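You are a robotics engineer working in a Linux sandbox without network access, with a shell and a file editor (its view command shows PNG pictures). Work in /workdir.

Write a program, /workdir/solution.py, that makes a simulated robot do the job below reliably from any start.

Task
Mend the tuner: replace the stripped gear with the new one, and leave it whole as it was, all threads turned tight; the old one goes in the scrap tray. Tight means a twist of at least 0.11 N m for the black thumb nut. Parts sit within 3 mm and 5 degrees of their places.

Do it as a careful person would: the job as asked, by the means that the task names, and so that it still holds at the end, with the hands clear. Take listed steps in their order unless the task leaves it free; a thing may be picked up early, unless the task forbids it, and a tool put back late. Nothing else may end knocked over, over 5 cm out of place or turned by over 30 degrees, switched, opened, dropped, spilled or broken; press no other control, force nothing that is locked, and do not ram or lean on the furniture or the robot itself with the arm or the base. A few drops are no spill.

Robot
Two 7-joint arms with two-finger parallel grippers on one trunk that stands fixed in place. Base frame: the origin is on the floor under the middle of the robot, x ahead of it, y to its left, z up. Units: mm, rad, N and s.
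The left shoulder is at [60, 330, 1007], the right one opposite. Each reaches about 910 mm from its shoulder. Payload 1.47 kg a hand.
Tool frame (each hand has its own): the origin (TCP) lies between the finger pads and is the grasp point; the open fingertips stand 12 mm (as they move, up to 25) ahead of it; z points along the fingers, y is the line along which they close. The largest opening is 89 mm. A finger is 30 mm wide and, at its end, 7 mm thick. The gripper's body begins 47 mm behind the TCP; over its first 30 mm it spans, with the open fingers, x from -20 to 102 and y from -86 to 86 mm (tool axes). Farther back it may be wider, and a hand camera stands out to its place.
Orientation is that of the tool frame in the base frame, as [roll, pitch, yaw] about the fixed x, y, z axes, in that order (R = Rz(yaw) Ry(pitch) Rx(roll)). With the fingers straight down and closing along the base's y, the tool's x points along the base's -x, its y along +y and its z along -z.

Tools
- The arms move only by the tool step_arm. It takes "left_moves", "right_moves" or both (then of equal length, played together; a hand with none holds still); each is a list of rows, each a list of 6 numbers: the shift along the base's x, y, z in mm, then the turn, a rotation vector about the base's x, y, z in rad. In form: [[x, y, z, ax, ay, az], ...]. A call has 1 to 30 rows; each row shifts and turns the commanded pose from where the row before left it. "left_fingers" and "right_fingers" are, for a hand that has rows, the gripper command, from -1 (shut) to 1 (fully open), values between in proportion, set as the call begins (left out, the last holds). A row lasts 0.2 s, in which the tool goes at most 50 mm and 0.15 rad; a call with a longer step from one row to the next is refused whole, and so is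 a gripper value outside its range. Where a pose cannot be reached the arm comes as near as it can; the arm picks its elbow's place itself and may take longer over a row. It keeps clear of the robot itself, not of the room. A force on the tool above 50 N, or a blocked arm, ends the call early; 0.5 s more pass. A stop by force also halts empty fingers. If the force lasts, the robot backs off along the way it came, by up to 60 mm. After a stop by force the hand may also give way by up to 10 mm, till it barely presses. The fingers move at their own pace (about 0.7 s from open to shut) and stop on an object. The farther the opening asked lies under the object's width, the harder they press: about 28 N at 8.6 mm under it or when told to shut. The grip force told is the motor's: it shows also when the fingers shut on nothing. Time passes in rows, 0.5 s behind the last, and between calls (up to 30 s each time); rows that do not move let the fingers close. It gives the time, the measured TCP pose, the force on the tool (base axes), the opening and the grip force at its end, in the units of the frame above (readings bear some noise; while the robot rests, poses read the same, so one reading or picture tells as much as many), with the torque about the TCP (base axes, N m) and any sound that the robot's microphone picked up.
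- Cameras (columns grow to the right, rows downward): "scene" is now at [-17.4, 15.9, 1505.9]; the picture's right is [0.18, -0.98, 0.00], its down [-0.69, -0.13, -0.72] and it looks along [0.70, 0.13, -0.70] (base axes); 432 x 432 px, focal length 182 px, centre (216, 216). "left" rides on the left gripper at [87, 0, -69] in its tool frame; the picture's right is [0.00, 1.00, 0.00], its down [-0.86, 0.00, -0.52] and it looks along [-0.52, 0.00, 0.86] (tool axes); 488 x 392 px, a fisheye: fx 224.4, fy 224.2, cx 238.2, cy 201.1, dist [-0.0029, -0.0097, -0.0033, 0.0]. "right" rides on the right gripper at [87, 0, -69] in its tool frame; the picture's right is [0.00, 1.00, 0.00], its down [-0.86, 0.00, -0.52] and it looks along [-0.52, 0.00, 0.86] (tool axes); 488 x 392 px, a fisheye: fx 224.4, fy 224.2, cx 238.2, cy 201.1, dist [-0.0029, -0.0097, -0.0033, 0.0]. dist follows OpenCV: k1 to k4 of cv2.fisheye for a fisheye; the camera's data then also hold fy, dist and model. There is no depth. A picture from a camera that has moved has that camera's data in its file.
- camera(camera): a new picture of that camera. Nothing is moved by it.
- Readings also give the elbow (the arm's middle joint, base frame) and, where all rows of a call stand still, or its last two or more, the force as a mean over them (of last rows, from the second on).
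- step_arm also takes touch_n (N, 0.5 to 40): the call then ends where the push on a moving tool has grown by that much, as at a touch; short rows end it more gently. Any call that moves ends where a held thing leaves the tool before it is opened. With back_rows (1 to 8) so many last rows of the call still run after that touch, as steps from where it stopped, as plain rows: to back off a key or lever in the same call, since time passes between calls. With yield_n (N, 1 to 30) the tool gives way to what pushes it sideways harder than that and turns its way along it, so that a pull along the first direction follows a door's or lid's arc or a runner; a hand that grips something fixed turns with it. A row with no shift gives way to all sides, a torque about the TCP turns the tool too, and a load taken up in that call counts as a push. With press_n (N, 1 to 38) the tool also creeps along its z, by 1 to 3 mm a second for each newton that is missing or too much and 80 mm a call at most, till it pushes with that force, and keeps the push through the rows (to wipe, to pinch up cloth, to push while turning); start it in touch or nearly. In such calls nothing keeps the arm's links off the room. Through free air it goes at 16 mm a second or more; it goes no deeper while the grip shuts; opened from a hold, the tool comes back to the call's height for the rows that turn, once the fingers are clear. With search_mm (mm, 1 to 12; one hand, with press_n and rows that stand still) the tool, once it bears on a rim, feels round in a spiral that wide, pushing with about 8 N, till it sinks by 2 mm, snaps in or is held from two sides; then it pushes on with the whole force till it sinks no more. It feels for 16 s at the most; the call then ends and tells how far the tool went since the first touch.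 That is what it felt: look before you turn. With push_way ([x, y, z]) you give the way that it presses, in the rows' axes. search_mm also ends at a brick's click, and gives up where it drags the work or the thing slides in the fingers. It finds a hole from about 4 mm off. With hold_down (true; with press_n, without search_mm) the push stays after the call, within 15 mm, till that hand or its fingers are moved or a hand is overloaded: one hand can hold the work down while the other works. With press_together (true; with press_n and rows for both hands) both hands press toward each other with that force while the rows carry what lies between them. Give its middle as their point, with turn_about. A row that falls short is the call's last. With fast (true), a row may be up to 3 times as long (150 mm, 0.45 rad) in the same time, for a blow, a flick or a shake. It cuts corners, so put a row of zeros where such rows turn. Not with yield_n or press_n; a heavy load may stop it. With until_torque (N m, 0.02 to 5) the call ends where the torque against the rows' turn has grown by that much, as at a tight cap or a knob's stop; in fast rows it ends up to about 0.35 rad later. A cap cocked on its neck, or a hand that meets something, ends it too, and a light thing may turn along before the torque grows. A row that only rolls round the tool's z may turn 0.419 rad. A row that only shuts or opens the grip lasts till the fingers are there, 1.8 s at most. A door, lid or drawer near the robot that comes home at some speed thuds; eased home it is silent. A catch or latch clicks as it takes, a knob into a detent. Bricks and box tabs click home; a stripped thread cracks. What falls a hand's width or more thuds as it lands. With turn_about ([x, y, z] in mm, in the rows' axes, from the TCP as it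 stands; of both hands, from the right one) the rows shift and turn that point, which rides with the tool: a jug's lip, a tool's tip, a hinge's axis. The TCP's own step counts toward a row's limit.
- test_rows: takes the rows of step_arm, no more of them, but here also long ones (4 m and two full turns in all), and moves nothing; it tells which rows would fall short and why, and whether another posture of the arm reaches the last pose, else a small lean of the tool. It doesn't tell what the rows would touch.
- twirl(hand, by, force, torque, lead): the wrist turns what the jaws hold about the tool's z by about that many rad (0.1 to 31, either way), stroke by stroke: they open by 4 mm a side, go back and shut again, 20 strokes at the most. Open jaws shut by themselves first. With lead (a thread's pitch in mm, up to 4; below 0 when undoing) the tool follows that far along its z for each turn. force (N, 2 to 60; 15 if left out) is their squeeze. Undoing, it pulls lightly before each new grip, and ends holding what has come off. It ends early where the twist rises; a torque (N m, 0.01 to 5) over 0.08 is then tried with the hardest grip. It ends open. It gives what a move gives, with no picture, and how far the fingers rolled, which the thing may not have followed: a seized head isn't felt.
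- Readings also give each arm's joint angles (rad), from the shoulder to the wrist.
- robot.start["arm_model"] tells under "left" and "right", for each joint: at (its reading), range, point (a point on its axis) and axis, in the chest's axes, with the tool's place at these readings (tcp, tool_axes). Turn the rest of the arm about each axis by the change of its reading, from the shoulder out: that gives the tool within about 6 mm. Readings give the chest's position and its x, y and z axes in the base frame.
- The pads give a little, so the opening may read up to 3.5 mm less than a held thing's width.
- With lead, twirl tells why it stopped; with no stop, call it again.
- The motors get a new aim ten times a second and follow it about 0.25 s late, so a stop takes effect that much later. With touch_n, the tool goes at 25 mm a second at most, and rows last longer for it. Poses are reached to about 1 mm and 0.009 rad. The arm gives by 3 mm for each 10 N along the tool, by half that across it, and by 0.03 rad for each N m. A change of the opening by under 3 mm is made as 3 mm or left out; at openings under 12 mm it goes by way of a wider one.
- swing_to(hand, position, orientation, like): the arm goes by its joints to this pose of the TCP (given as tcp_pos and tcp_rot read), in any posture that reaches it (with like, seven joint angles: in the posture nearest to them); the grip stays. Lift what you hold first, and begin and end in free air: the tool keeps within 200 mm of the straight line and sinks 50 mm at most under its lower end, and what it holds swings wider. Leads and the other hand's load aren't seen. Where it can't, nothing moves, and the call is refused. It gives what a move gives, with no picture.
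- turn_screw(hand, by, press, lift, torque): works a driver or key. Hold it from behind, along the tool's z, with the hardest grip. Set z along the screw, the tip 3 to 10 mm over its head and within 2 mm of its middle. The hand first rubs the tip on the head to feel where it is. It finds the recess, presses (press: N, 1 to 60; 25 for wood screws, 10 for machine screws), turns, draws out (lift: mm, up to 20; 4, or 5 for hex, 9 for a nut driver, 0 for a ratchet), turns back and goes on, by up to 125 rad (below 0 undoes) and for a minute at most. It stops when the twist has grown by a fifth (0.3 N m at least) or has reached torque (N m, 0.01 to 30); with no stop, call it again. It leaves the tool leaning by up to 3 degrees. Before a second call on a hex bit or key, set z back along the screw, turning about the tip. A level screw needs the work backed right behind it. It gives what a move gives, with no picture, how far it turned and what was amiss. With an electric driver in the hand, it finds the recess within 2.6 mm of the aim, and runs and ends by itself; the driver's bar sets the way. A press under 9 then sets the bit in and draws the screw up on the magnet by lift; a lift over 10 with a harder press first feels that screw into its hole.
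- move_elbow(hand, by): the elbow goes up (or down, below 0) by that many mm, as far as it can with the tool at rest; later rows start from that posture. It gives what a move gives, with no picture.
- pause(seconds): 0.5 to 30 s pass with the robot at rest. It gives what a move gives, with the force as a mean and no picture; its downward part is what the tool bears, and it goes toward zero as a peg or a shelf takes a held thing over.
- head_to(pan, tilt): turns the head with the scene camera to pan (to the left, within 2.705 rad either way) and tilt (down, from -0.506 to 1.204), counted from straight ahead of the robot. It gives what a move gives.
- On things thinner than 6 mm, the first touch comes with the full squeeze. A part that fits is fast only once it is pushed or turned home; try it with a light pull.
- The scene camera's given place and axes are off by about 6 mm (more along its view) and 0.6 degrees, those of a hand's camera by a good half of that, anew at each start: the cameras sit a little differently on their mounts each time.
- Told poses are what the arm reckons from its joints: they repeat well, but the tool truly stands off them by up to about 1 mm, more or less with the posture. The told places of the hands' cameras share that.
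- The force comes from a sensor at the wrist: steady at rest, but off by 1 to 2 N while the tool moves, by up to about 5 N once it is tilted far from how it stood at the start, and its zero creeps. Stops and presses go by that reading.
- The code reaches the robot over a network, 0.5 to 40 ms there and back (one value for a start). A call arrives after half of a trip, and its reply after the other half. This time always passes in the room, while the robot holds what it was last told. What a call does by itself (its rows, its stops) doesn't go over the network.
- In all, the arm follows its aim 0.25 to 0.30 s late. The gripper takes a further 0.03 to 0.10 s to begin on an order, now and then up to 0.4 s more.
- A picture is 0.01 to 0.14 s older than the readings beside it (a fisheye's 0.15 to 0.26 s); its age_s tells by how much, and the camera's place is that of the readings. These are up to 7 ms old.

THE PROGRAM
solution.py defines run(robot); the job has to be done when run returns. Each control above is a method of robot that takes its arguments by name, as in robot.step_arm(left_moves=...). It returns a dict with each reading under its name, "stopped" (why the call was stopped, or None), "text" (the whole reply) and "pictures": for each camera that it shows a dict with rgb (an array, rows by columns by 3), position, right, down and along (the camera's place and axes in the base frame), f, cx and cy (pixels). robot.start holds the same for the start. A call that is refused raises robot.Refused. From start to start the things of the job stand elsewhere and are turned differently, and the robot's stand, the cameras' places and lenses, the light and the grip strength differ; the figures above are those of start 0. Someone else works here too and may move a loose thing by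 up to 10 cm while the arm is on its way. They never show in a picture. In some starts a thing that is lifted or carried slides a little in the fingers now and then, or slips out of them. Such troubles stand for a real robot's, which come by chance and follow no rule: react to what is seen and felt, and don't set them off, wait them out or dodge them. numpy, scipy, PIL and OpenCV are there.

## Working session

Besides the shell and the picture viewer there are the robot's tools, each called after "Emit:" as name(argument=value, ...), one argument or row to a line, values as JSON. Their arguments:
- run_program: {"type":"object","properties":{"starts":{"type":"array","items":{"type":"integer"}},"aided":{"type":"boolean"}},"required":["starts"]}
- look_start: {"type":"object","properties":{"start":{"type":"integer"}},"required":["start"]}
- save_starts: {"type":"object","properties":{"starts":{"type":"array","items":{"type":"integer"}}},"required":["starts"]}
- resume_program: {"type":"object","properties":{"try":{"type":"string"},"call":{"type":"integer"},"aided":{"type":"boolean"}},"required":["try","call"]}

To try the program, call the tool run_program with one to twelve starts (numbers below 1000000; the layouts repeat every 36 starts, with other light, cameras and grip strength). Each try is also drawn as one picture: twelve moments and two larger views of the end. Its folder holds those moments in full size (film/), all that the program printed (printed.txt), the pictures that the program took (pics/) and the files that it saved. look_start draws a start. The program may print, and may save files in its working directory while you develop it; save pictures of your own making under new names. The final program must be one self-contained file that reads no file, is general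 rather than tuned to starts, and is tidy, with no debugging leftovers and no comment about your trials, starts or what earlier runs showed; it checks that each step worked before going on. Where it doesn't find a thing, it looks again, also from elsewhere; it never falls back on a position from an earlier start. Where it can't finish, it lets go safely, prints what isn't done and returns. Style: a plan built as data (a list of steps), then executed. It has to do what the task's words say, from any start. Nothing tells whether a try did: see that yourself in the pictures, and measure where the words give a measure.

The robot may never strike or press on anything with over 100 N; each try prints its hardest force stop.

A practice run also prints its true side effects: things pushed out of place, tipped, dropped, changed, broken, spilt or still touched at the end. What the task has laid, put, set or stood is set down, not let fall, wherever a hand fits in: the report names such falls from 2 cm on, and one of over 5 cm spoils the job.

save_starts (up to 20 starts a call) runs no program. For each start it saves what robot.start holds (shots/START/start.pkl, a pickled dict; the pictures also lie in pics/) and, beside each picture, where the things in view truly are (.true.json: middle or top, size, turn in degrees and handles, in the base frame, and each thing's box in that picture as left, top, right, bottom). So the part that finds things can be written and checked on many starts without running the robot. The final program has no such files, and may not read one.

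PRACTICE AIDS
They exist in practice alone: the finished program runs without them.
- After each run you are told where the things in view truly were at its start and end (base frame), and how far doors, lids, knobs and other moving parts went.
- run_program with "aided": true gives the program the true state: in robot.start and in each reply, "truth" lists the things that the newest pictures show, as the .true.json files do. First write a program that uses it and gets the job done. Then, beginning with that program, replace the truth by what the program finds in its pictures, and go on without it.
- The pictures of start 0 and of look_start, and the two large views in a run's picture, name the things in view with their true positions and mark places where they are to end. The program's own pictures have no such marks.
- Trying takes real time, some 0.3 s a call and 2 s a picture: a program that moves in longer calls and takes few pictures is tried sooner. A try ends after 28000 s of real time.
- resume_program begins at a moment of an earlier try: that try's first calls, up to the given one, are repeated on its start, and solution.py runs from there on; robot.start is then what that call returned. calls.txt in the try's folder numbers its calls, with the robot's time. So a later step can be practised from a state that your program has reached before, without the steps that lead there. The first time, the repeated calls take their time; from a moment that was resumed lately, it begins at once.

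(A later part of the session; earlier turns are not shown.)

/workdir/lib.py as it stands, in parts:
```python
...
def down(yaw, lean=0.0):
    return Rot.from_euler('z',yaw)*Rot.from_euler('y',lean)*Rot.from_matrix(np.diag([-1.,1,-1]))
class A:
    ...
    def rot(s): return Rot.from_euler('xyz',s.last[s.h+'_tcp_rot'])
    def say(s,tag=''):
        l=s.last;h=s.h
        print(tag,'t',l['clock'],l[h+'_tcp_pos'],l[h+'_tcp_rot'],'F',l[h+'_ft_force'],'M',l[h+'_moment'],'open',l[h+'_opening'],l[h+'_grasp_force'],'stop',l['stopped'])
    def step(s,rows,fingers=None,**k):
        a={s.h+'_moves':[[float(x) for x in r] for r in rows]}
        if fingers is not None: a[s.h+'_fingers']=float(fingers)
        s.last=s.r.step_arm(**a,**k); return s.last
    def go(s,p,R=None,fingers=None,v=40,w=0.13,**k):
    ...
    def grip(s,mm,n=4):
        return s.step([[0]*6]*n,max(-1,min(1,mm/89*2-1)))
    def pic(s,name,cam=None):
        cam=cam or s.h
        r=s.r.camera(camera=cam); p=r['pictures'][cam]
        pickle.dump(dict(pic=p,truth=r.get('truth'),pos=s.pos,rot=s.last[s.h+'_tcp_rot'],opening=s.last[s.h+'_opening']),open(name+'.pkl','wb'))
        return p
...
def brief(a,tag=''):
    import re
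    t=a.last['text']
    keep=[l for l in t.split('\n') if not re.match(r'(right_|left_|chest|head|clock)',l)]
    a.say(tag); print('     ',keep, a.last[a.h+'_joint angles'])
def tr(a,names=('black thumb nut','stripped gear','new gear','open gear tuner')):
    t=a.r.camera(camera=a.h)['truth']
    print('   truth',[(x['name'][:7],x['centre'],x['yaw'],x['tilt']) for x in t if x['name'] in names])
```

View /workdir/v/a.png

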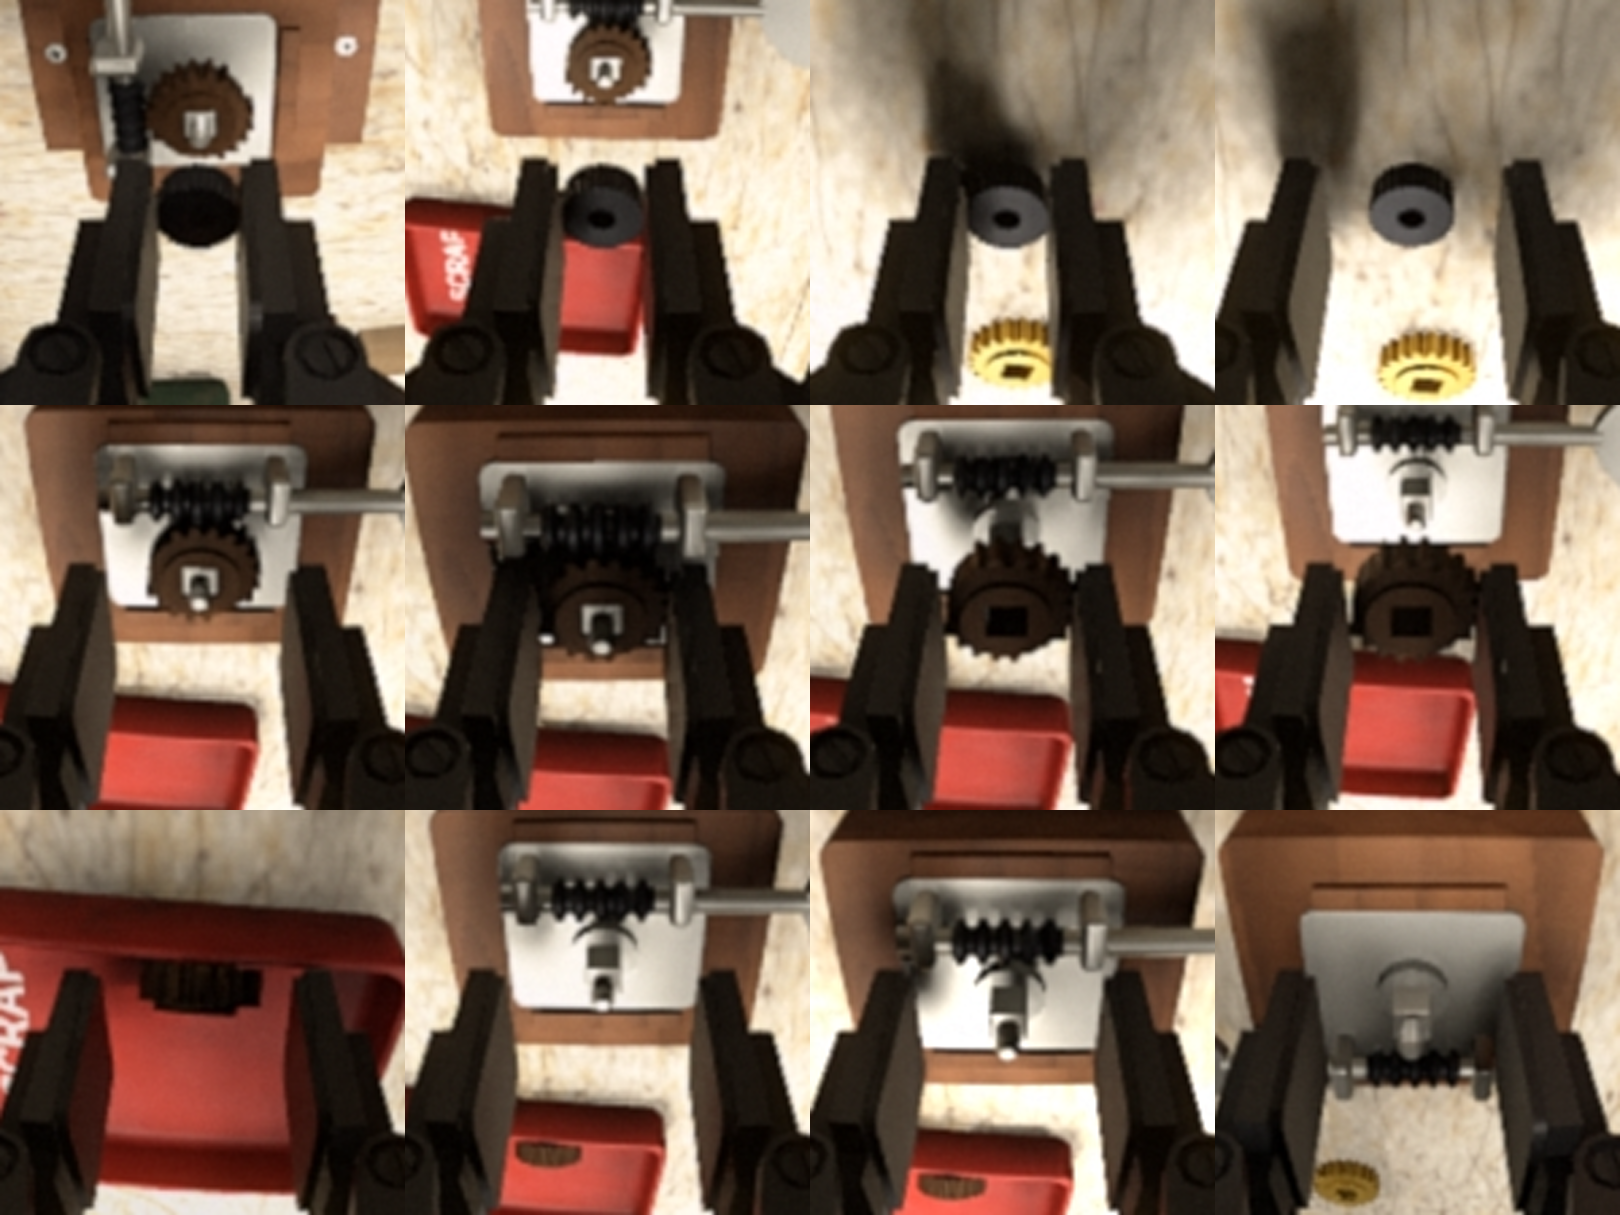

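View /workdir/v/b.png

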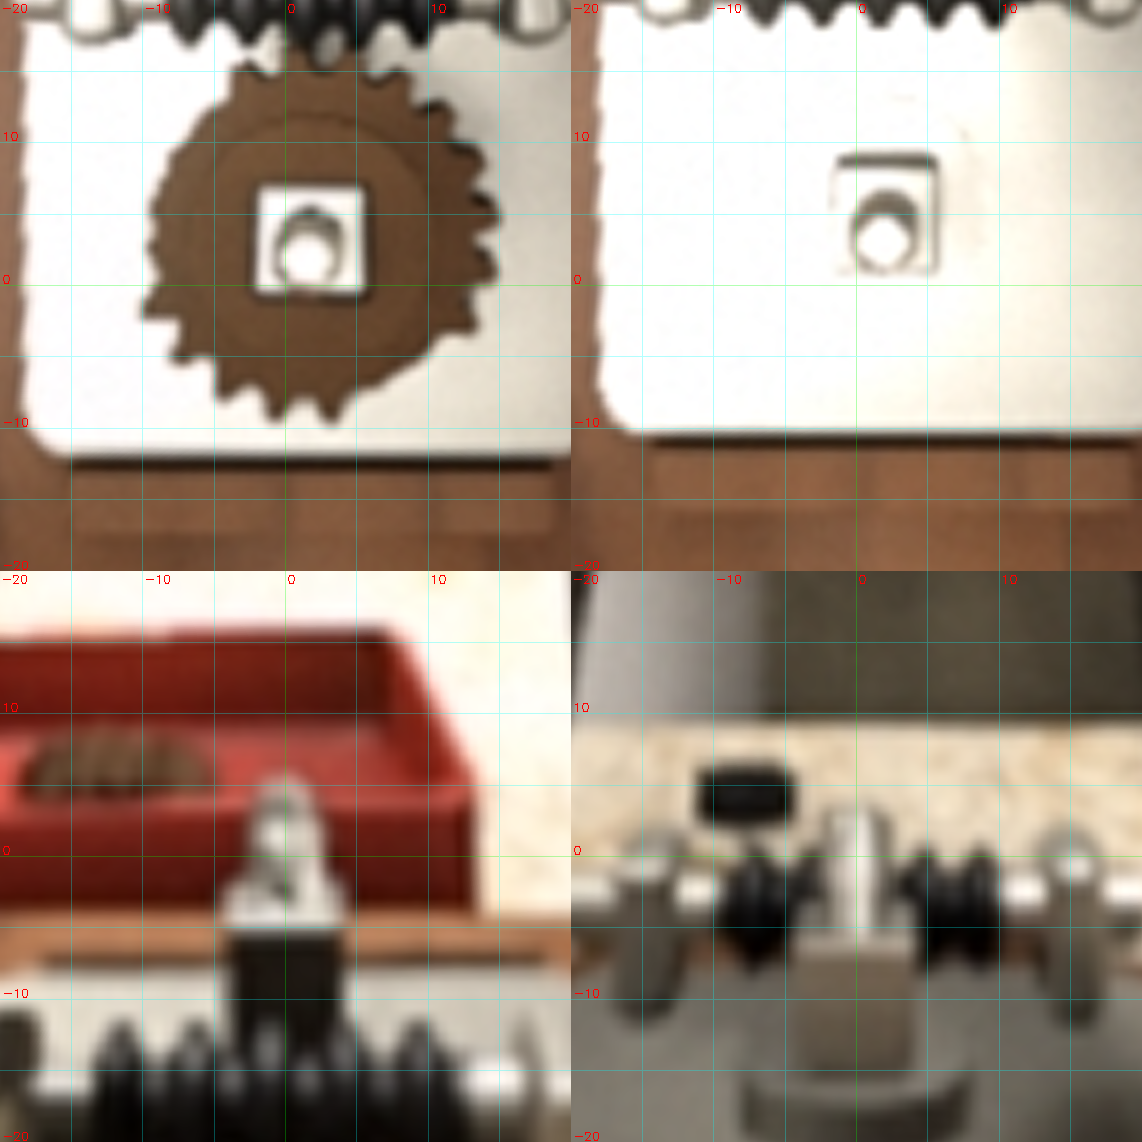

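```bash
cd /workdir; tail -1 runs/007_start0/calls.txt; cat lib.py > solution.py; cat >> solution.py <<'E'
def run(robot):
    nut=np.array([600.6,63.7,914.])
    a=A(robot,'left')
    Y=np.pi/4
    u=np.array([1,1,0])/2**.5; w=np.array([-1,1,0])/2**.5
    gy=np.radians(32); e=np.array([np.cos(gy),np.sin(gy),0])
    g=np.array([483,-13,861.5+23.8])+4*e
    a.go(g+[0,0,90],down(gy),fingers=0); a.go(g+[0,0,15],down(gy)); a.go(g,down(gy),v=4); a.go(g,down(gy),v=4); a.say('at'); a.pic('g0')
    a.grip(0,6); a.say('grip'); a.pic('g1'); tr(a)
    a.go(g+[0,0,80]); p=nut+4*u; p[2]=901.5+23.8
    a.go(p+[0,0,40],down(Y)); a.go(p+[0,0,20],down(Y),v=5); a.go(p+[0,0,20],down(Y)); a.say('over'); a.pic('g2'); tr(a)
    a.step([[0,0,-1,0,0,0]]*25,touch_n=3); a.say('down'); tr(a); a.pic('g3')
    a.step([[0]*6]*5,press_n=6); brief(a,'press'); tr(a)
    a.grip(36); a.go(a.pos+[0,0,50]); a.pic('g4'); tr(a)
    n=np.array([440,-61,862+23.8])
    a.go(n+[0,0,90]); a.go(n+[0,0,15],down(Y)); a.go(n,down(Y),v=4); a.go(n,down(Y)); a.grip(0,6); a.say('nut'); a.pic('g5'); tr(a)
    a.go(n+[0,0,90]); p=nut.copy(); p[2]=912+23.8
    a.go(p+[0,0,40],down(Y)); a.go(p+[0,0,12],down(Y),v=5); a.go(p+[0,0,12],down(Y)); a.say('over'); a.pic('g6'); tr(a)
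    a.step([[0,0,-.5,0,0,0]]*25,touch_n=2); a.say('down'); tr(a); a.pic('g7')
    a.step([[0,0,0,0,0,0.14]]*26,press_n=3); brief(a,'back'); tr(a)
    for k in range(4):
        a.step([[0,0,0,0,0,-0.2]]*4,press_n=3); brief(a,'fwd'); tr(a)
    a.pic('g8')
E
```

```text
125 338.9 s step_arm
```

Emit:
resume_program(
  try="runs/007_start0",
  call=125,
  aided=true,
)

```text
start 0: the program ran to its end; ended at 388 s after 50 calls; force stops 0; side effects: tn nut is still touched; picture: runs/008_start0/film.png
truly, at the start (base frame, mm): new gear middle [483.0, -13.0, 865.0], turned 122.0 degrees; black thumb nut middle [601.0, 64.0, 914.0], turned -135.0 degrees; stripped gear middle [601.0, 64.0, 905.0], turned -135.0 degrees; scrap tray inside top [731.0, 137.0, 864.0], turned -140.0 degrees; maple chip middle [566.0, -226.0, 864.0], turned -158.0 degrees; drill switch middle [717.0, -165.0, 1249.0], turned to -12.0 degrees (shut -12.0, open 12.0); open gear tuner middle [577.0, 76.0, 893.0], turned -135.0 degrees; drill feed lever middle [705.0, -267.0, 1306.0], turned to -0.0 degrees (shut 0.0, open 100.0); drill chuck middle [757.0, -205.0, 1137.0], turned to 0.0 degrees (shut 0.0, open 360.0); drill quill middle [757.0, -205.0, 1210.0], slid to -0.0 (shut 0.0, open 60.0)
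truly, at the end (base frame, mm): new gear middle [601.0, 63.0, 905.0], turned 135.0 degrees; black thumb nut middle [601.0, 63.0, 918.0], turned -153.0 degrees; stripped gear middle [698.0, 126.0, 878.0], turned -121.0 degrees; scrap tray inside top [731.0, 136.0, 864.0], turned -139.0 degrees; open gear tuner middle [577.0, 75.0, 894.0], turned -135.0 degrees; scrap tray middle [731.0, 136.0, 871.0], turned -139.0 degrees; walnut chip middle [742.0, -14.0, 865.0], turned -146.0 degrees; maple chip middle [803.0, 60.0, 865.0], turned -116.0 degrees; beige wood middle [813.0, 7.0, 883.0], slid to 0.0 (shut 0.0, open 15.0); maple heel block middle [813.0, 7.0, 875.0], turned -135.0 degrees; walnut heel block middle [845.0, -67.0, 875.0], turned -135.0 degrees; maple chip middle [566.0, -226.0, 864.0], turned -158.0 degrees; mahogany brace middle [893.0, 48.0, 869.0], turned -135.0 degrees; maple brace middle [928.0, 90.0, 869.0], turned -135.0 degrees; beige wood middle [928.0, 13.0, 869.0], slid to 0.0 (shut 0.0, open 4.0); beige wood middle [963.0, 55.0, 869.0], slid to 0.0 (shut 0.0, open 4.0)
truly, parts that move: drill switch turns from -12 (shut) to 12 (open) degrees: -12 at the start, -12 to -12 on the way, -12 at the end; drill feed lever turns from 0 (shut) to 100 (open) degrees: -0 at the start, -0 to -0 on the way, -0 at the end; drill chuck turns from 0 (shut) to 360 (open) degrees: 0 at the start, 0 to 0 on the way, 0 at the end; drill quill slides from 0 (shut) to 60 (open) mm: -0 at the start, -0 to -0 on the way, -0 at the end; beige wood slides from 0 (shut) to 12 (open) mm: 0 at the start, 0 to 0 on the way, 0 at the end; beige wood slides from 0 (shut) to 15 (open) mm: 0 at the start, 0 to 0 on the way, 0 at the end; beige wood slides from 0 (shut)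 to 4 (open) mm: 0 at the start, 0 to 0 on the way, 0 at the end
tool changed by as much as was asked; the commanded pose now lies on the row's line, as far along as the tool got
   truth [('new gea', [600.0, 64.0, 905.0], 135.0, 0), ('black t', [601.0, 64.0, 919.0], 28.0, 0), ('strippe', [698.0, 126.0, 878.0], -121.0, 50), ('open ge', [576.0, 76.0, 894.0], -135.0, 0)]
back t 382.5 [600.3, 63.3, 934.8] [-3.138, -0.004, 1.279] F [0.6, 0.2, 1.5] M [-0.05, 0.03, -0.08] open 17.7 28.4 stop None
      ["left joints allow a turn about the tool's z of: [5.061, -1.396]"] [0.562, 0.483, -0.131, 1.489, 0.063, 1.18, 1.7]
   truth [('new gea', [601.0, 64.0, 905.0], 137.0, 0), ('black t', [601.0, 64.0, 919.0], 30.0, 0), ('strippe', [698.0, 126.0, 878.0], -121.0, 50), ('open ge', [576.0, 75.0, 893.0], -134.0, 0)]
fwd t 383.9 [600.0, 63.4, 934.7] [-3.138, -0.002, 0.478] F [0.1, 0.2, 2.6] M [-0.02, 0.07, 0.01] open 17.7 27.6 stop None
      ["left joints allow a turn about the tool's z of: [4.363, -2.269]"] [0.464, 0.476, -0.005, 1.492, 0.0, 1.175, 0.937]
   truth [('new gea', [601.0, 64.0, 905.0], 136.0, 0), ('black t', [601.0, 63.0, 919.0], -16.0, 0), ('strippe', [698.0, 126.0, 878.0], -121.0, 50), ('open ge', [577.0, 75.0, 893.0], -135.0, 0)]
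fwd t 385.3 [600.1, 63.7, 934.6] [-3.14, 0.0, -0.321] F [0.3, 0.3, 2.8] M [0.0, 0.09, 0.01] open 17.7 27.6 stop None
      ["left joints allow a turn about the tool's z of: [3.491, -3.142]"] [0.365, 0.478, 0.12, 1.496, -0.061, 1.173, 0.175]
   truth [('new gea', [601.0, 63.0, 905.0], 135.0, 0), ('black t', [601.0, 63.0, 919.0], -61.0, 0), ('strippe', [698.0, 126.0, 878.0], -121.0, 50), ('open ge', [577.0, 75.0, 893.0], -135.0, 0)]
fwd t 386.6 [600.6, 64.2, 934.6] [3.142, 0.002, -1.126] F [-0.8, 2.4, 3.1] M [-0.04, 0.06, 0.01] open 17.7 28.1 stop None
      ["left joints allow a turn about the tool's z of: [2.618, -3.84]"] [0.265, 0.489, 0.248, 1.492, -0.126, 1.18, -0.593]
   truth [('new gea', [601.0, 63.0, 905.0], 135.0, 0), ('black t', [601.0, 63.0, 918.0], -108.0, 0), ('strippe', [698.0, 126.0, 878.0], -121.0, 50), ('open ge', [577.0, 75.0, 894.0], -135.0, 0)]
fwd t 388.0 [601.1, 64.3, 934.8] [-3.14, 0.003, -1.924] F [1.4, 2.7, 4.1] M [0.0, 0.06, 0.02] open 17.7 27.6 stop None
      ["left joints allow a turn about the tool's z of: [1.92, -4.712]"] [0.168, 0.503, 0.375, 1.492, -0.195, 1.182, -1.347]
   truth [('new gea', [601.0, 63.0, 905.0], 135.0, 0), ('black t', [601.0, 63.0, 918.0], -153.0, 0), ('strippe', [698.0, 126.0, 878.0], -121.0, 50), ('open ge', [577.0, 75.0, 894.0], -135.0, 0)]
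```

```bash
cd /workdir; cat $(ls -d runs/* | tail -1)/printed.txt | cut -c1-260
```

```text
at t 343.4 [486.7, -10.4, 884.9] [3.138, -0.005, -2.583] F [0.1, 0.3, 0.0] M [-0.05, 0.02, -0.01] open 44.4 0.0 stop None
grip t 345.4 [487.3, -10.6, 885.4] [3.138, -0.005, -2.583] F [0.4, 0.0, 0.3] M [-0.02, 0.05, -0.01] open 27.5 27.7 stop None
   truth [('new gea', [484.0, -13.0, 865.0], 122.0, 0), ('black t', [440.0, -61.0, 864.0], 28.0, 0), ('open ge', [576.0, 76.0, 893.0], -135.0, 0)]
over t 350.1 [603.5, 66.0, 945.2] [3.135, 0.0, -2.36] F [0.6, -0.2, -0.3] M [0.02, 0.07, -0.01] open 27.5 27.8 stop None
   truth [('new gea', [600.0, 63.0, 925.0], 135.0, 0), ('strippe', [698.0, 126.0, 878.0], -121.0, 50), ('open ge', [576.0, 76.0, 893.0], -135.0, 0)]
down t 355.4 [604.1, 66.5, 925.0] [3.138, -0.001, -2.356] F [0.5, 0.3, 0.6] M [-0.03, 0.07, 0.0] open 27.5 27.7 stop stopped in row 23 (left hand): the force on the tool changed by as much as was asked; the commanded pose now lies on the row's line, as far alo
   truth [('new gea', [601.0, 63.0, 905.0], 135.0, 0), ('strippe', [698.0, 126.0, 878.0], -121.0, 50), ('open ge', [577.0, 75.0, 893.0], -135.0, 0)]
press t 356.9 [604.1, 66.5, 925.0] [3.138, 0.0, -2.356] F [-1.8, 1.7, 6.4] M [0.01, 0.18, -0.01] open 27.5 27.4 stop None
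      ["left joints allow a turn about the tool's z of: [1.396, -5.236]"] [0.127, 0.529, 0.422, 1.491, -0.227, 1.175, -1.77]
   truth [('new gea', [601.0, 63.0, 905.0], 135.0, 0), ('strippe', [698.0, 126.0, 878.0], -121.0, 50), ('open ge', [577.0, 75.0, 893.0], -135.0, 0)]
   truth [('new gea', [601.0, 63.0, 905.0], 135.0, 0), ('black t', [440.0, -61.0, 864.0], 28.0, 0), ('strippe', [698.0, 126.0, 878.0], -121.0, 50), ('open ge', [577.0, 75.0, 893.0], -135.0, 0)]
nut t 367.0 [440.0, -61.2, 885.3] [-3.14, 0.0, -2.358] F [0.3, 0.1, 0.2] M [-0.01, 0.06, -0.01] open 17.7 28.1 stop None
   truth [('new gea', [601.0, 63.0, 905.0], 135.0, 0), ('black t', [441.0, -61.0, 864.0], 28.0, 0), ('open ge', [577.0, 75.0, 893.0], -135.0, 0)]
over t 372.6 [600.0, 63.4, 948.0] [3.142, 0.0, -2.358] F [0.2, 0.0, 0.1] M [0.0, 0.04, -0.01] open 17.7 28.2 stop None
   truth [('new gea', [601.0, 63.0, 905.0], 135.0, 0), ('black t', [600.0, 63.0, 927.0], 28.0, 0), ('strippe', [698.0, 126.0, 878.0], -121.0, 50), ('open ge', [577.0, 75.0, 893.0], -135.0, 0)]
down t 376.7 [600.0, 63.7, 939.8] [-3.14, 0.0, -2.358] F [0.4, 0.0, -0.3] M [-0.04, 0.02, 0.0] open 17.7 28.5 stop stopped in row 18 (left hand): the force on the tool changed by as much as was asked; the commanded pose now lies on the row's line, as far along
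   truth [('new gea', [600.0, 64.0, 905.0], 135.0, 0), ('black t', [601.0, 64.0, 919.0], 28.0, 0), ('strippe', [698.0, 126.0, 878.0], -121.0, 50), ('open ge', [576.0, 76.0, 894.0], -135.0, 0)]
back t 382.5 [600.3, 63.3, 934.8] [-3.138, -0.004, 1.279] F [0.6, 0.2, 1.5] M [-0.05, 0.03, -0.08] open 17.7 28.4 stop None
      ["left joints allow a turn about the tool's z of: [5.061, -1.396]"] [0.562, 0.483, -0.131, 1.489, 0.063, 1.18, 1.7]
   truth [('new gea', [601.0, 64.0, 905.0], 137.0, 0), ('black t', [601.0, 64.0, 919.0], 30.0, 0), ('strippe', [698.0, 126.0, 878.0], -121.0, 50), ('open ge', [576.0, 75.0, 893.0], -134.0, 0)]
fwd t 383.9 [600.0, 63.4, 934.7] [-3.138, -0.002, 0.478] F [0.1, 0.2, 2.6] M [-0.02, 0.07, 0.01] open 17.7 27.6 stop None
      ["left joints allow a turn about the tool's z of: [4.363, -2.269]"] [0.464, 0.476, -0.005, 1.492, 0.0, 1.175, 0.937]
   truth [('new gea', [601.0, 64.0, 905.0], 136.0, 0), ('black t', [601.0, 63.0, 919.0], -16.0, 0), ('strippe', [698.0, 126.0, 878.0], -121.0, 50), ('open ge', [577.0, 75.0, 893.0], -135.0, 0)]
fwd t 385.3 [600.1, 63.7, 934.6] [-3.14, 0.0, -0.321] F [0.3, 0.3, 2.8] M [0.0, 0.09, 0.01] open 17.7 27.6 stop None
      ["left joints allow a turn about the tool's z of: [3.491, -3.142]"] [0.365, 0.478, 0.12, 1.496, -0.061, 1.173, 0.175]
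   truth [('new gea', [601.0, 63.0, 905.0], 135.0, 0), ('black t', [601.0, 63.0, 919.0], -61.0, 0), ('strippe', [698.0, 126.0, 878.0], -121.0, 50), ('open ge', [577.0, 75.0, 893.0], -135.0, 0)]
fwd t 386.6 [600.6, 64.2, 934.6] [3.142, 0.002, -1.126] F [-0.8, 2.4, 3.1] M [-0.04, 0.06, 0.01] open 17.7 28.1 stop None
      ["left joints allow a turn about the tool's z of: [2.618, -3.84]"] [0.265, 0.489, 0.248, 1.492, -0.126, 1.18, -0.593]
   truth [('new gea', [601.0, 63.0, 905.0], 135.0, 0), ('black t', [601.0, 63.0, 918.0], -108.0, 0), ('strippe', [698.0, 126.0, 878.0], -121.0, 50), ('open ge', [577.0, 75.0, 894.0], -135.0, 0)]
fwd t 388.0 [601.1, 64.3, 934.8] [-3.14, 0.003, -1.924] F [1.4, 2.7, 4.1] M [0.0, 0.06, 0.02] open 17.7 27.6 stop None
      ["left joints allow a turn about the tool's z of: [1.92, -4.712]"] [0.168, 0.503, 0.375, 1.492, -0.195, 1.182, -1.347]
   truth [('new gea', [601.0, 63.0, 905.0], 135.0, 0), ('black t', [601.0, 63.0, 918.0], -153.0, 0), ('strippe', [698.0, 126.0, 878.0], -121.0, 50), ('open ge', [577.0, 75.0, 894.0], -135.0, 0)]
```

```bash
cd /workdir; tail -1 runs/008_start0/calls.txt; cat lib.py > solution.py; cat >> solution.py <<'E'
def run(robot):
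    a=A(robot,'left')
    N=('black thumb nut','open gear tuner')
    a.grip(27); a.go([600.7,63.7,939.5],down(2.0)); a.go([600.7,63.7,939.5],down(3.5));a.go([600.7,63.7,939.5],down(3.5)); a.say()
    for k in range(6):
        a.last=robot.twirl(hand='left',by=31,force=15,lead=0.8,torque=0.15); brief(a); tr(a,N); a.pic(f'c{k}')
        if a.last['stopped']: break
    print(a.last['text'])
    a.go([600.7,63.7,936.0],down(3.0)); a.go([600.7,63.7,936.0],down(3.0)); a.grip(0,6); a.say('grip')
    for k in range(8):
        a.step([[0,0,0,0,0,-0.02]]+[[0]*6]*2); a.say('cw'); tr(a,N)
    a.grip(27);a.grip(0,6)
    for k in range(10):
        a.step([[0,0,0,0,0,0.02]]+[[0]*6]*2); a.say('ccw'); tr(a,N)
E
```

```text
175 388.1 s camera
```

Emit:
resume_program(
  try="runs/008_start0",
  call=175,
  aided=true,
)

```text
start 0: the program ran to its end; ended at 552 s after 51 calls; force stops 0; side effects: tn nut is still touched; picture: runs/009_start0/film.png
truly, at the start (base frame, mm): new gear middle [483.0, -13.0, 865.0], turned 122.0 degrees; black thumb nut middle [601.0, 64.0, 914.0], turned -135.0 degrees; stripped gear middle [601.0, 64.0, 905.0], turned -135.0 degrees; scrap tray inside top [731.0, 137.0, 864.0], turned -140.0 degrees; maple chip middle [566.0, -226.0, 864.0], turned -158.0 degrees; drill switch middle [717.0, -165.0, 1249.0], turned to -12.0 degrees (shut -12.0, open 12.0); open gear tuner middle [577.0, 76.0, 893.0], turned -135.0 degrees; drill feed lever middle [705.0, -267.0, 1306.0], turned to -0.0 degrees (shut 0.0, open 100.0); drill chuck middle [757.0, -205.0, 1137.0], turned to 0.0 degrees (shut 0.0, open 360.0); drill quill middle [757.0, -205.0, 1210.0], slid to -0.0 (shut 0.0, open 60.0)
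truly, at the end (base frame, mm): new gear middle [601.0, 63.0, 905.0], turned 136.0 degrees; black thumb nut middle [601.0, 63.0, 914.0], turned 36.0 degrees; stripped gear middle [698.0, 126.0, 878.0], turned -121.0 degrees; scrap tray inside top [731.0, 136.0, 864.0], turned -139.0 degrees; open gear tuner middle [577.0, 75.0, 893.0], turned -134.0 degrees; scrap tray middle [731.0, 136.0, 871.0], turned -139.0 degrees; walnut chip middle [742.0, -14.0, 865.0], turned -146.0 degrees; maple chip middle [803.0, 60.0, 865.0], turned -116.0 degrees; maple heel block middle [813.0, 7.0, 875.0], turned -135.0 degrees; walnut heel block middle [845.0, -67.0, 875.0], turned -135.0 degrees; maple chip middle [566.0, -226.0, 864.0], turned -158.0 degrees; mahogany brace middle [893.0, 48.0, 869.0], turned -135.0 degrees; maple brace middle [928.0, 90.0, 869.0], turned -135.0 degrees; drill switch middle [717.0, -165.0, 1249.0], turned to -12.0 degrees (shut -12.0, open 12.0); drill chuck middle [757.0, -205.0, 1137.0], turned to 0.0 degrees (shut 0.0, open 360.0); drill feed lever middle [705.0, -267.0, 1306.0], turned to -0.0 degrees (shut 0.0, open 100.0)
truly, parts that move: drill switch turns from -12 (shut) to 12 (open) degrees: -12 at the start, -12 to -12 on the way, -12 at the end; drill feed lever turns from 0 (shut) to 100 (open) degrees: -0 at the start, -0 to -0 on the way, -0 at the end; drill chuck turns from 0 (shut) to 360 (open) degrees: 0 at the start, 0 to 0 on the way, 0 at the end; drill quill slides from 0 (shut) to 60 (open) mm: -0 at the start, -0 to -0 on the way, -0 at the end; beige wood slides from 0 (shut) to 15 (open) mm: 0 at the start, 0 to 0 on the way, 0 at the end; beige wood slides from 0 (shut) to 4 (open) mm: 0 at the start, 0 to 0 on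 the way, 0 at the end
601.0, 64.0, 914.0], 33.0, 0), ('open ge', [577.0, 76.0, 894.0], -136.0, 0)]
cw t 537.1 [600.9, 63.9, 935.8] [-3.14, 0.002, -0.299] F [-0.1, 2.9, 0.6] M [0.03, 0.08, 0.16] open 17.7 28.0 stop None
   truth [('black t', [601.0, 64.0, 914.0], 32.0, 0), ('open ge', [577.0, 76.0, 894.0], -136.0, 0)]
ccw t 541.8 [600.5, 63.7, 935.9] [-3.14, 0.002, -0.286] F [0.3, 0.7, 0.3] M [0.0, 0.07, -0.03] open 17.7 28.2 stop None
   truth [('black t', [601.0, 63.0, 914.0], 34.0, 0), ('open ge', [577.0, 75.0, 893.0], -134.0, 0)]
ccw t 543.0 [600.7, 63.9, 935.9] [3.141, 0.0, -0.264] F [0.5, 0.9, 0.1] M [-0.01, 0.05, -0.03] open 17.7 28.2 stop None
   truth [('black t', [601.0, 63.0, 914.0], 35.0, 0), ('open ge', [577.0, 75.0, 894.0], -134.0, 0)]
ccw t 544.2 [600.7, 63.9, 935.9] [-3.141, 0.0, -0.248] F [0.6, 0.4, 0.1] M [-0.01, 0.06, -0.05] open 17.7 27.7 stop None
   truth [('black t', [601.0, 63.0, 914.0], 35.0, 0), ('open ge', [577.0, 75.0, 894.0], -134.0, 0)]
ccw t 545.3 [600.7, 63.9, 935.9] [3.142, 0.0, -0.229] F [0.4, 0.1, 0.2] M [-0.02, 0.08, -0.07] open 17.7 28.0 stop None
   truth [('black t', [601.0, 63.0, 914.0], 35.0, 0), ('open ge', [577.0, 75.0, 894.0], -134.0, 0)]
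ccw t 546.5 [600.7, 63.9, 935.9] [-3.142, 0.0, -0.204] F [0.4, 0.0, 0.2] M [-0.01, 0.07, -0.08] open 17.7 28.2 stop None
   truth [('black t', [601.0, 63.0, 914.0], 35.0, 0), ('open ge', [577.0, 75.0, 893.0], -134.0, 0)]
ccw t 547.7 [600.7, 63.9, 935.9] [-3.141, 0.0, -0.186] F [0.4, 0.1, 0.3] M [-0.01, 0.07, -0.11] open 17.7 27.7 stop None
   truth [('black t', [601.0, 63.0, 914.0], 35.0, 0), ('open ge', [577.0, 75.0, 893.0], -134.0, 0)]
ccw t 548.9 [600.7, 63.9, 935.9] [3.141, 0.0, -0.166] F [0.2, 0.0, 0.2] M [-0.02, 0.04, -0.11] open 17.2 27.6 stop None
   truth [('black t', [601.0, 63.0, 914.0], 36.0, 0), ('open ge', [577.0, 75.0, 893.0], -134.0, 0)]
ccw t 550.0 [600.7, 63.9, 935.9] [3.142, 0.0, -0.148] F [0.2, 0.0, 0.4] M [0.02, 0.03, -0.12] open 17.7 27.8 stop None
   truth [('black t', [601.0, 63.0, 914.0], 36.0, 0), ('open ge', [577.0, 75.0, 893.0], -134.0, 0)]
ccw t 551.2 [600.7, 63.9, 935.9] [-3.142, 0.0, -0.125] F [0.5, 0.2, 0.1] M [-0.02, 0.07, -0.13] open 17.7 27.9 stop None
   truth [('black t', [601.0, 63.0, 914.0], 36.0, 0), ('open ge', [577.0, 75.0, 893.0], -134.0, 0)]
ccw t 552.4 [600.6, 63.9, 935.9] [-3.14, 0.0, -0.108] F [0.6, 0.4, 0.2] M [-0.04, 0.08, -0.15] open 17.7 28.1 stop None
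   truth [('black t', [601.0, 63.0, 914.0], 36.0, 0), ('open ge', [577.0, 75.0, 893.0], -134.0, 0)]
```

```bash
cd /workdir; cat $(ls -d runs/* | tail -1)/printed.txt | grep -v '^right_\|^chest' | cut -c1-260 | head -40
```

```text
 t 396.1 [600.3, 63.8, 938.5] [3.14, 0.002, 0.352] F [0.3, 0.0, 0.2] M [0.0, 0.06, -0.01] open 26.4 0.0 stop None
 t 456.9 [600.4, 64.0, 938.3] [3.124, 0.004, 2.8] F [0.3, 0.2, 0.3] M [-0.03, 0.06, 0.0] open 27.5 0.0 stop None
      ['fingers rolled: 19.548', 'strokes: 7'] [-0.019, 0.555, 0.642, 1.48, -0.361, 1.223, -2.81]
   truth [('black t', [601.0, 64.0, 916.0], 175.0, 0), ('open ge', [577.0, 76.0, 893.0], -136.0, 0)]
 t 521.6 [599.8, 63.4, 938.5] [-3.133, 0.016, -1.839] F [0.3, 0.1, 0.1] M [-0.01, 0.05, -0.01] open 27.5 0.1 stop the twist at the wrist rose to the torque asked for
      ['fingers rolled: 14.853', 'strokes: 7', 'stopped: the twist at the wrist rose to the torque asked for'] [0.176, 0.494, 0.372, 1.494, -0.204, 1.185, -1.255]
   truth [('black t', [601.0, 64.0, 914.0], 36.0, 0), ('open ge', [576.0, 76.0, 893.0], -134.0, 0)]
clock: 521.6
left_tcp_pos: [599.8, 63.4, 938.5]
left_tcp_rot: [-3.133, 0.016, -1.839]
left_ft_force: [0.3, 0.1, 0.1]
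left_mean force: [0.28, 0.06, 0.18]
left_moment: [-0.01, 0.05, -0.01]
left_opening: 27.5
left_grasp_force: 0.1
left_joint angles: [0.176, 0.494, 0.372, 1.494, -0.204, 1.185, -1.255]
left_elbow: [235.9, 278.8, 1242.0]
head pan, tilt: [0.185, 0.773]
fingers rolled: 14.853
strokes: 7
stopped: the twist at the wrist rose to the torque asked for
grip t 527.8 [600.8, 63.6, 936.0] [-3.14, 0.0, -0.145] F [0.9, 1.2, 0.4] M [-0.04, 0.06, 0.0] open 17.7 27.9 stop None
cw t 529.0 [601.2, 63.7, 936.0] [-3.14, 0.0, -0.16] F [1.7, 0.4, 0.3] M [-0.03, 0.02, 0.04] open 17.7 27.7 stop None
   truth [('black t', [601.0, 63.0, 914.0], 33.0, 0), ('open ge', [577.0, 76.0, 894.0], -136.0, 0)]
cw t 530.1 [601.0, 63.8, 935.8] [-3.14, 0.0, -0.176] F [1.2, 0.5, 0.3] M [-0.02, 0.04, 0.05] open 17.7 27.6 stop None
   truth [('black t', [601.0, 63.0, 914.0], 33.0, 0), ('open ge', [577.0, 76.0, 893.0], -136.0, 0)]
cw t 531.3 [600.6, 63.9, 935.9] [-3.138, -0.003, -0.194] F [2.8, 0.4, 0.4] M [0.01, 0.01, 0.06] open 17.7 28.0 stop None
   truth [('black t', [601.0, 64.0, 914.0], 33.0, 0), ('open ge', [577.0, 76.0, 894.0], -136.0, 0)]
cw t 532.5 [600.7, 64.0, 935.8] [-3.138, 0.001, -0.22] F [0.5, 2.8, 0.6] M [0.01, 0.1, 0.09] open 17.2 28.3 stop None
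   truth [('black t', [601.0, 64.0, 914.0], 33.0, 0), ('open ge', [577.0, 76.0, 894.0], -136.0, 0)]
cw t 533.6 [600.8, 64.0, 935.8] [-3.14, 0.002, -0.235] F [0.1, 3.1, 0.7] M [-0.01, 0.1, 0.11] open 17.7 28.1 stop None
   truth [('black t', [601.0, 64.0, 914.0], 33.0, 0), ('open ge', [577.0, 76.0, 894.0], -136.0, 0)]
cw t 534.8 [600.8, 63.9, 935.8] [-3.138, 0.003, -0.258] F [0.0, 3.1, 0.5] M [0.05, 0.06, 0.12] open 17.7 28.4 stop None
   truth [('black t', [601.0, 64.0, 914.0], 33.0, 0), ('open ge', [577.0, 76.0, 894.0], -136.0, 0)]
cw t 536.0 [600.8, 64.0, 935.8] [-3.142, 0.0, -0.281] F [-0.2, 2.8, 0.7] M [0.04, 0.06, 0.15] open 17.7 27.9 stop None
   truth [('black t', [601.0, 64.0, 914.0], 33.0, 0), ('open ge', [577.0, 76.0, 894.0], -136.0, 0)]
cw t 537.1 [600.9, 63.9, 935.8] [-3.14, 0.002, -0.299] F [-0.1, 2.9, 0.6] M [0.03, 0.08, 0.16] open 17.7 28.0 stop None
   truth [('black t', [601.0, 64.0, 914.0], 32.0, 0), ('open ge', [577.0, 76.0, 894.0], -136.0, 0)]
ccw t 541.8 [600.5, 63.7, 935.9] [-3.14, 0.002, -0.286] F [0.3, 0.7, 0.3] M [0.0, 0.07, -0.03] open 17.7 28.2 stop None
   truth [('black t', [601.0, 63.0, 914.0], 34.0, 0), ('open ge', [577.0, 75.0, 893.0], -134.0, 0)]
```

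```bash
cd /workdir; cat lib.py > solution.py; cat >> solution.py <<'E'
import time
def run(robot):
    rng=np.random.default_rng(0)
    a=A(robot,'left')
    Y=np.pi/4
    def err(p,R): return np.r_[a.pos-p,(a.rot*R.inv()).as_rotvec()*1000].round(1).tolist()
    for k in range(4):
        p=np.array([560,60,1000.])+rng.uniform(-30,30,3); R=down(Y+rng.uniform(-.3,.3))
        a.go(p,R); print('move',err(p,R))
        a.step([[0]*6]*2); print('  wait',err(p,R))
        for j in range(4):
            a.go(p,R); print('  fix',err(p,R))
    print('open loop')
    for k in range(3):
        a.step([[10,5,-5,0,0,0]]*3); print(err(p,R))
        a.step([[-10,-5,5,0,0,0]]*3); print('   back',err(p,R))
    for k in range(8):
        a.step([[0.2,0,0,0,0,0]]); print('   tiny',err(p,R))
    for k in range(3):
        a.step([[0,0,-1,0,0,0]]*5); print('   down',err(p,R))
    for h,sy in (('left',330),('right',-330)):
        b=A(robot,h); b.last=a.last
        for z in (885,960):
          for lean in (0,0.3):
            for yaw in (0,np.pi/2*np.sign(sy),np.pi*np.sign(sy)*0.99):
              az=-0.45*np.sign(sy); d=np.array([np.cos(az),np.sin(az),0])
              R=Rot.from_rotvec(np.cross(d,[0,0,1])*lean)*down(yaw+az+0.5*np.sign(sy))
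              p=np.array([60,sy,z])+d*600
              rows=[np.r_[p-b.pos,(R*b.rot.inv()).as_rotvec()].tolist()]+[np.r_[d*10,0,0,0].tolist()]*25
              r=robot.test_rows(**{h+'_moves':rows})
              print(h,z,lean,round(yaw,2),r['text'][:110])
E
```

```text
(no output)
```

Emit:
run_program(
  starts=[0],
  aided=true,
)

```text
start 0: the program ran to its end; ended at 40 s after 65 calls; force stops 0; side effects: none; picture: runs/010_start0/film.png
truly, at the start (base frame, mm): new gear middle [483.0, -13.0, 865.0], turned 122.0 degrees; black thumb nut middle [601.0, 64.0, 914.0], turned -135.0 degrees; stripped gear middle [601.0, 64.0, 905.0], turned -135.0 degrees; scrap tray inside top [731.0, 137.0, 864.0], turned -140.0 degrees; maple chip middle [566.0, -226.0, 864.0], turned -158.0 degrees; drill switch middle [717.0, -165.0, 1249.0], turned to -12.0 degrees (shut -12.0, open 12.0); open gear tuner middle [577.0, 76.0, 893.0], turned -135.0 degrees; drill feed lever middle [705.0, -267.0, 1306.0], turned to -0.0 degrees (shut 0.0, open 100.0); drill chuck middle [757.0, -205.0, 1137.0], turned to 0.0 degrees (shut 0.0, open 360.0); drill quill middle [757.0, -205.0, 1210.0], slid to -0.0 (shut 0.0, open 60.0)
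truly, at the end (base frame, mm): new gear middle [483.0, -13.0, 865.0], turned 122.0 degrees; black thumb nut middle [601.0, 64.0, 914.0], turned -135.0 degrees; stripped gear middle [601.0, 64.0, 905.0], turned -135.0 degrees; scrap tray inside top [731.0, 137.0, 864.0], turned -140.0 degrees; open gear tuner middle [577.0, 76.0, 893.0], turned -135.0 degrees; walnut chip middle [742.0, -14.0, 865.0], turned -146.0 degrees; scrap tray middle [731.0, 137.0, 871.0], turned -140.0 degrees; maple chip middle [803.0, 60.0, 865.0], turned -116.0 degrees; maple heel block middle [813.0, 7.0, 875.0], turned -135.0 degrees; maple chip middle [566.0, -226.0, 864.0], turned -158.0 degrees; walnut heel block middle [845.0, -67.0, 875.0], turned -135.0 degrees; drill chuck middle [757.0, -205.0, 1137.0], turned to 0.0 degrees (shut 0.0, open 360.0); mahogany brace middle [893.0, 48.0, 869.0], turned -135.0 degrees; drill switch middle [717.0, -165.0, 1249.0], turned to -12.0 degrees (shut -12.0, open 12.0); drill quill middle [757.0, -205.0, 1210.0], slid to -0.0 (shut 0.0, open 60.0); maple brace middle [928.0, 90.0, 869.0], turned -135.0 degrees
truly, parts that move: drill switch turns from -12 (shut) to 12 (open) degrees: -12 at the start, -12 to -12 on the way, -12 at the end; drill feed lever turns from 0 (shut) to 100 (open) degrees: -0 at the start, -0 to -0 on the way, -0 at the end; drill chuck turns from 0 (shut) to 360 (open) degrees: 0 at the start, 0 to 0 on the way, 0 at the end; drill quill slides from 0 (shut) to 60 (open) mm: -0 at the start, -0 to -0 on the way, -0 at the end
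, 25, 26 (row 21: the arm is stretched; short by 12.0 mm and 0.0
left 885 0.3 3.11 left hand would fall short: row 21, 22, 23, 24, 25, 26 (row 21: the arm is stretched; short by 12.0 mm and 0.0
left 960 0 0 left hand would fall short: row 11, 12, 13, 14, 15, 16, 17, 18, 19, 20, 21, 22, 23, 24, 25, 26 (row 11: the ar
left 960 0 1.57 left hand would fall short: row 11, 12, 13, 14, 15, 16, 17, 18, 19, 20, 21, 22, 23, 24, 25, 26 (row 11: the ar
left 960 0 3.11 left hand would fall short: row 11, 12, 13, 14, 15, 16, 17, 18, 19, 20, 21, 22, 23, 24, 25, 26 (row 11: the ar
left 960 0.3 0 left hand would fall short: row 19, 20, 21, 22, 23, 24, 25, 26 (row 19: the arm is stretched; short by 7.0 mm 
left 960 0.3 1.57 left hand would fall short: row 19, 20, 21, 22, 23, 24, 25, 26 (row 19: the arm is stretched; short by 7.0 mm 
left 960 0.3 3.11 left hand would fall short: row 19, 20, 21, 22, 23, 24, 25, 26 (row 19: the arm is stretched; short by 7.0 mm 
right 885 0 0 right hand would fall short: row 1, 2, 3, 4, 5, 6, 7, 8, 9, 10, 11, 12, 13, 14, 15, 16, 17, 18, 19, 20, 21, 22
right 885 0 -1.57 right hand would fall short: row 1, 2, 3, 4, 5, 6, 7, 8, 9, 10, 11, 12, 13, 14, 15, 16, 17, 18, 19, 20, 21, 22
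right 885 0 -3.11 right hand would fall short: row 1, 2, 3, 4, 5, 6, 7, 8, 9, 10, 11, 12, 13, 14, 15, 16, 17, 18, 19, 20, 21, 22
right 885 0.3 0 right hand would fall short: row 6, 7, 8, 9, 10, 11, 12, 13, 14, 15, 16, 17, 18, 19, 20, 21, 22, 23, 24, 25, 2
right 885 0.3 -1.57 right hand would fall short: row 6, 7, 8, 9, 10, 11, 12, 13, 14, 15, 16, 17, 18, 19, 20, 21, 22, 23, 24, 25, 2
right 885 0.3 -3.11 right hand would fall short: row 1, 2, 3, 4, 5, 6, 7, 8, 9, 10, 11, 12, 13, 14, 15, 16, 17, 18, 19, 20, 21, 22
right 960 0 0 right hand would fall short: row 11, 12, 13, 14, 15, 16, 17, 18, 19, 20, 21, 22, 23, 24, 25, 26 (row 11: the a
right 960 0 -1.57 right hand would fall short: row 11, 12, 13, 14, 15, 16, 17, 18, 19, 20, 21, 22, 23, 24, 25, 26 (row 11: the a
right 960 0 -3.11 right hand would fall short: row 1, 2, 3, 4, 5, 6, 7, 8, 9, 10, 11, 12, 13, 14, 15, 16, 17, 18, 19, 20, 21, 22
right 960 0.3 0 right hand would fall short: row 19, 20, 21, 22, 23, 24, 25, 26 (row 19: the arm is stretched; short by 7.0 mm
right 960 0.3 -1.57 right hand would fall short: row 19, 20, 21, 22, 23, 24, 25, 26 (row 19: the arm is stretched; short by 9.0 mm
right 960 0.3 -3.11 right hand would fall short: row 1, 2, 3, 4, 5, 6, 7, 8, 9, 10, 11, 12, 13, 14, 15, 16, 17, 18, 19, 20, 21, 22
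```

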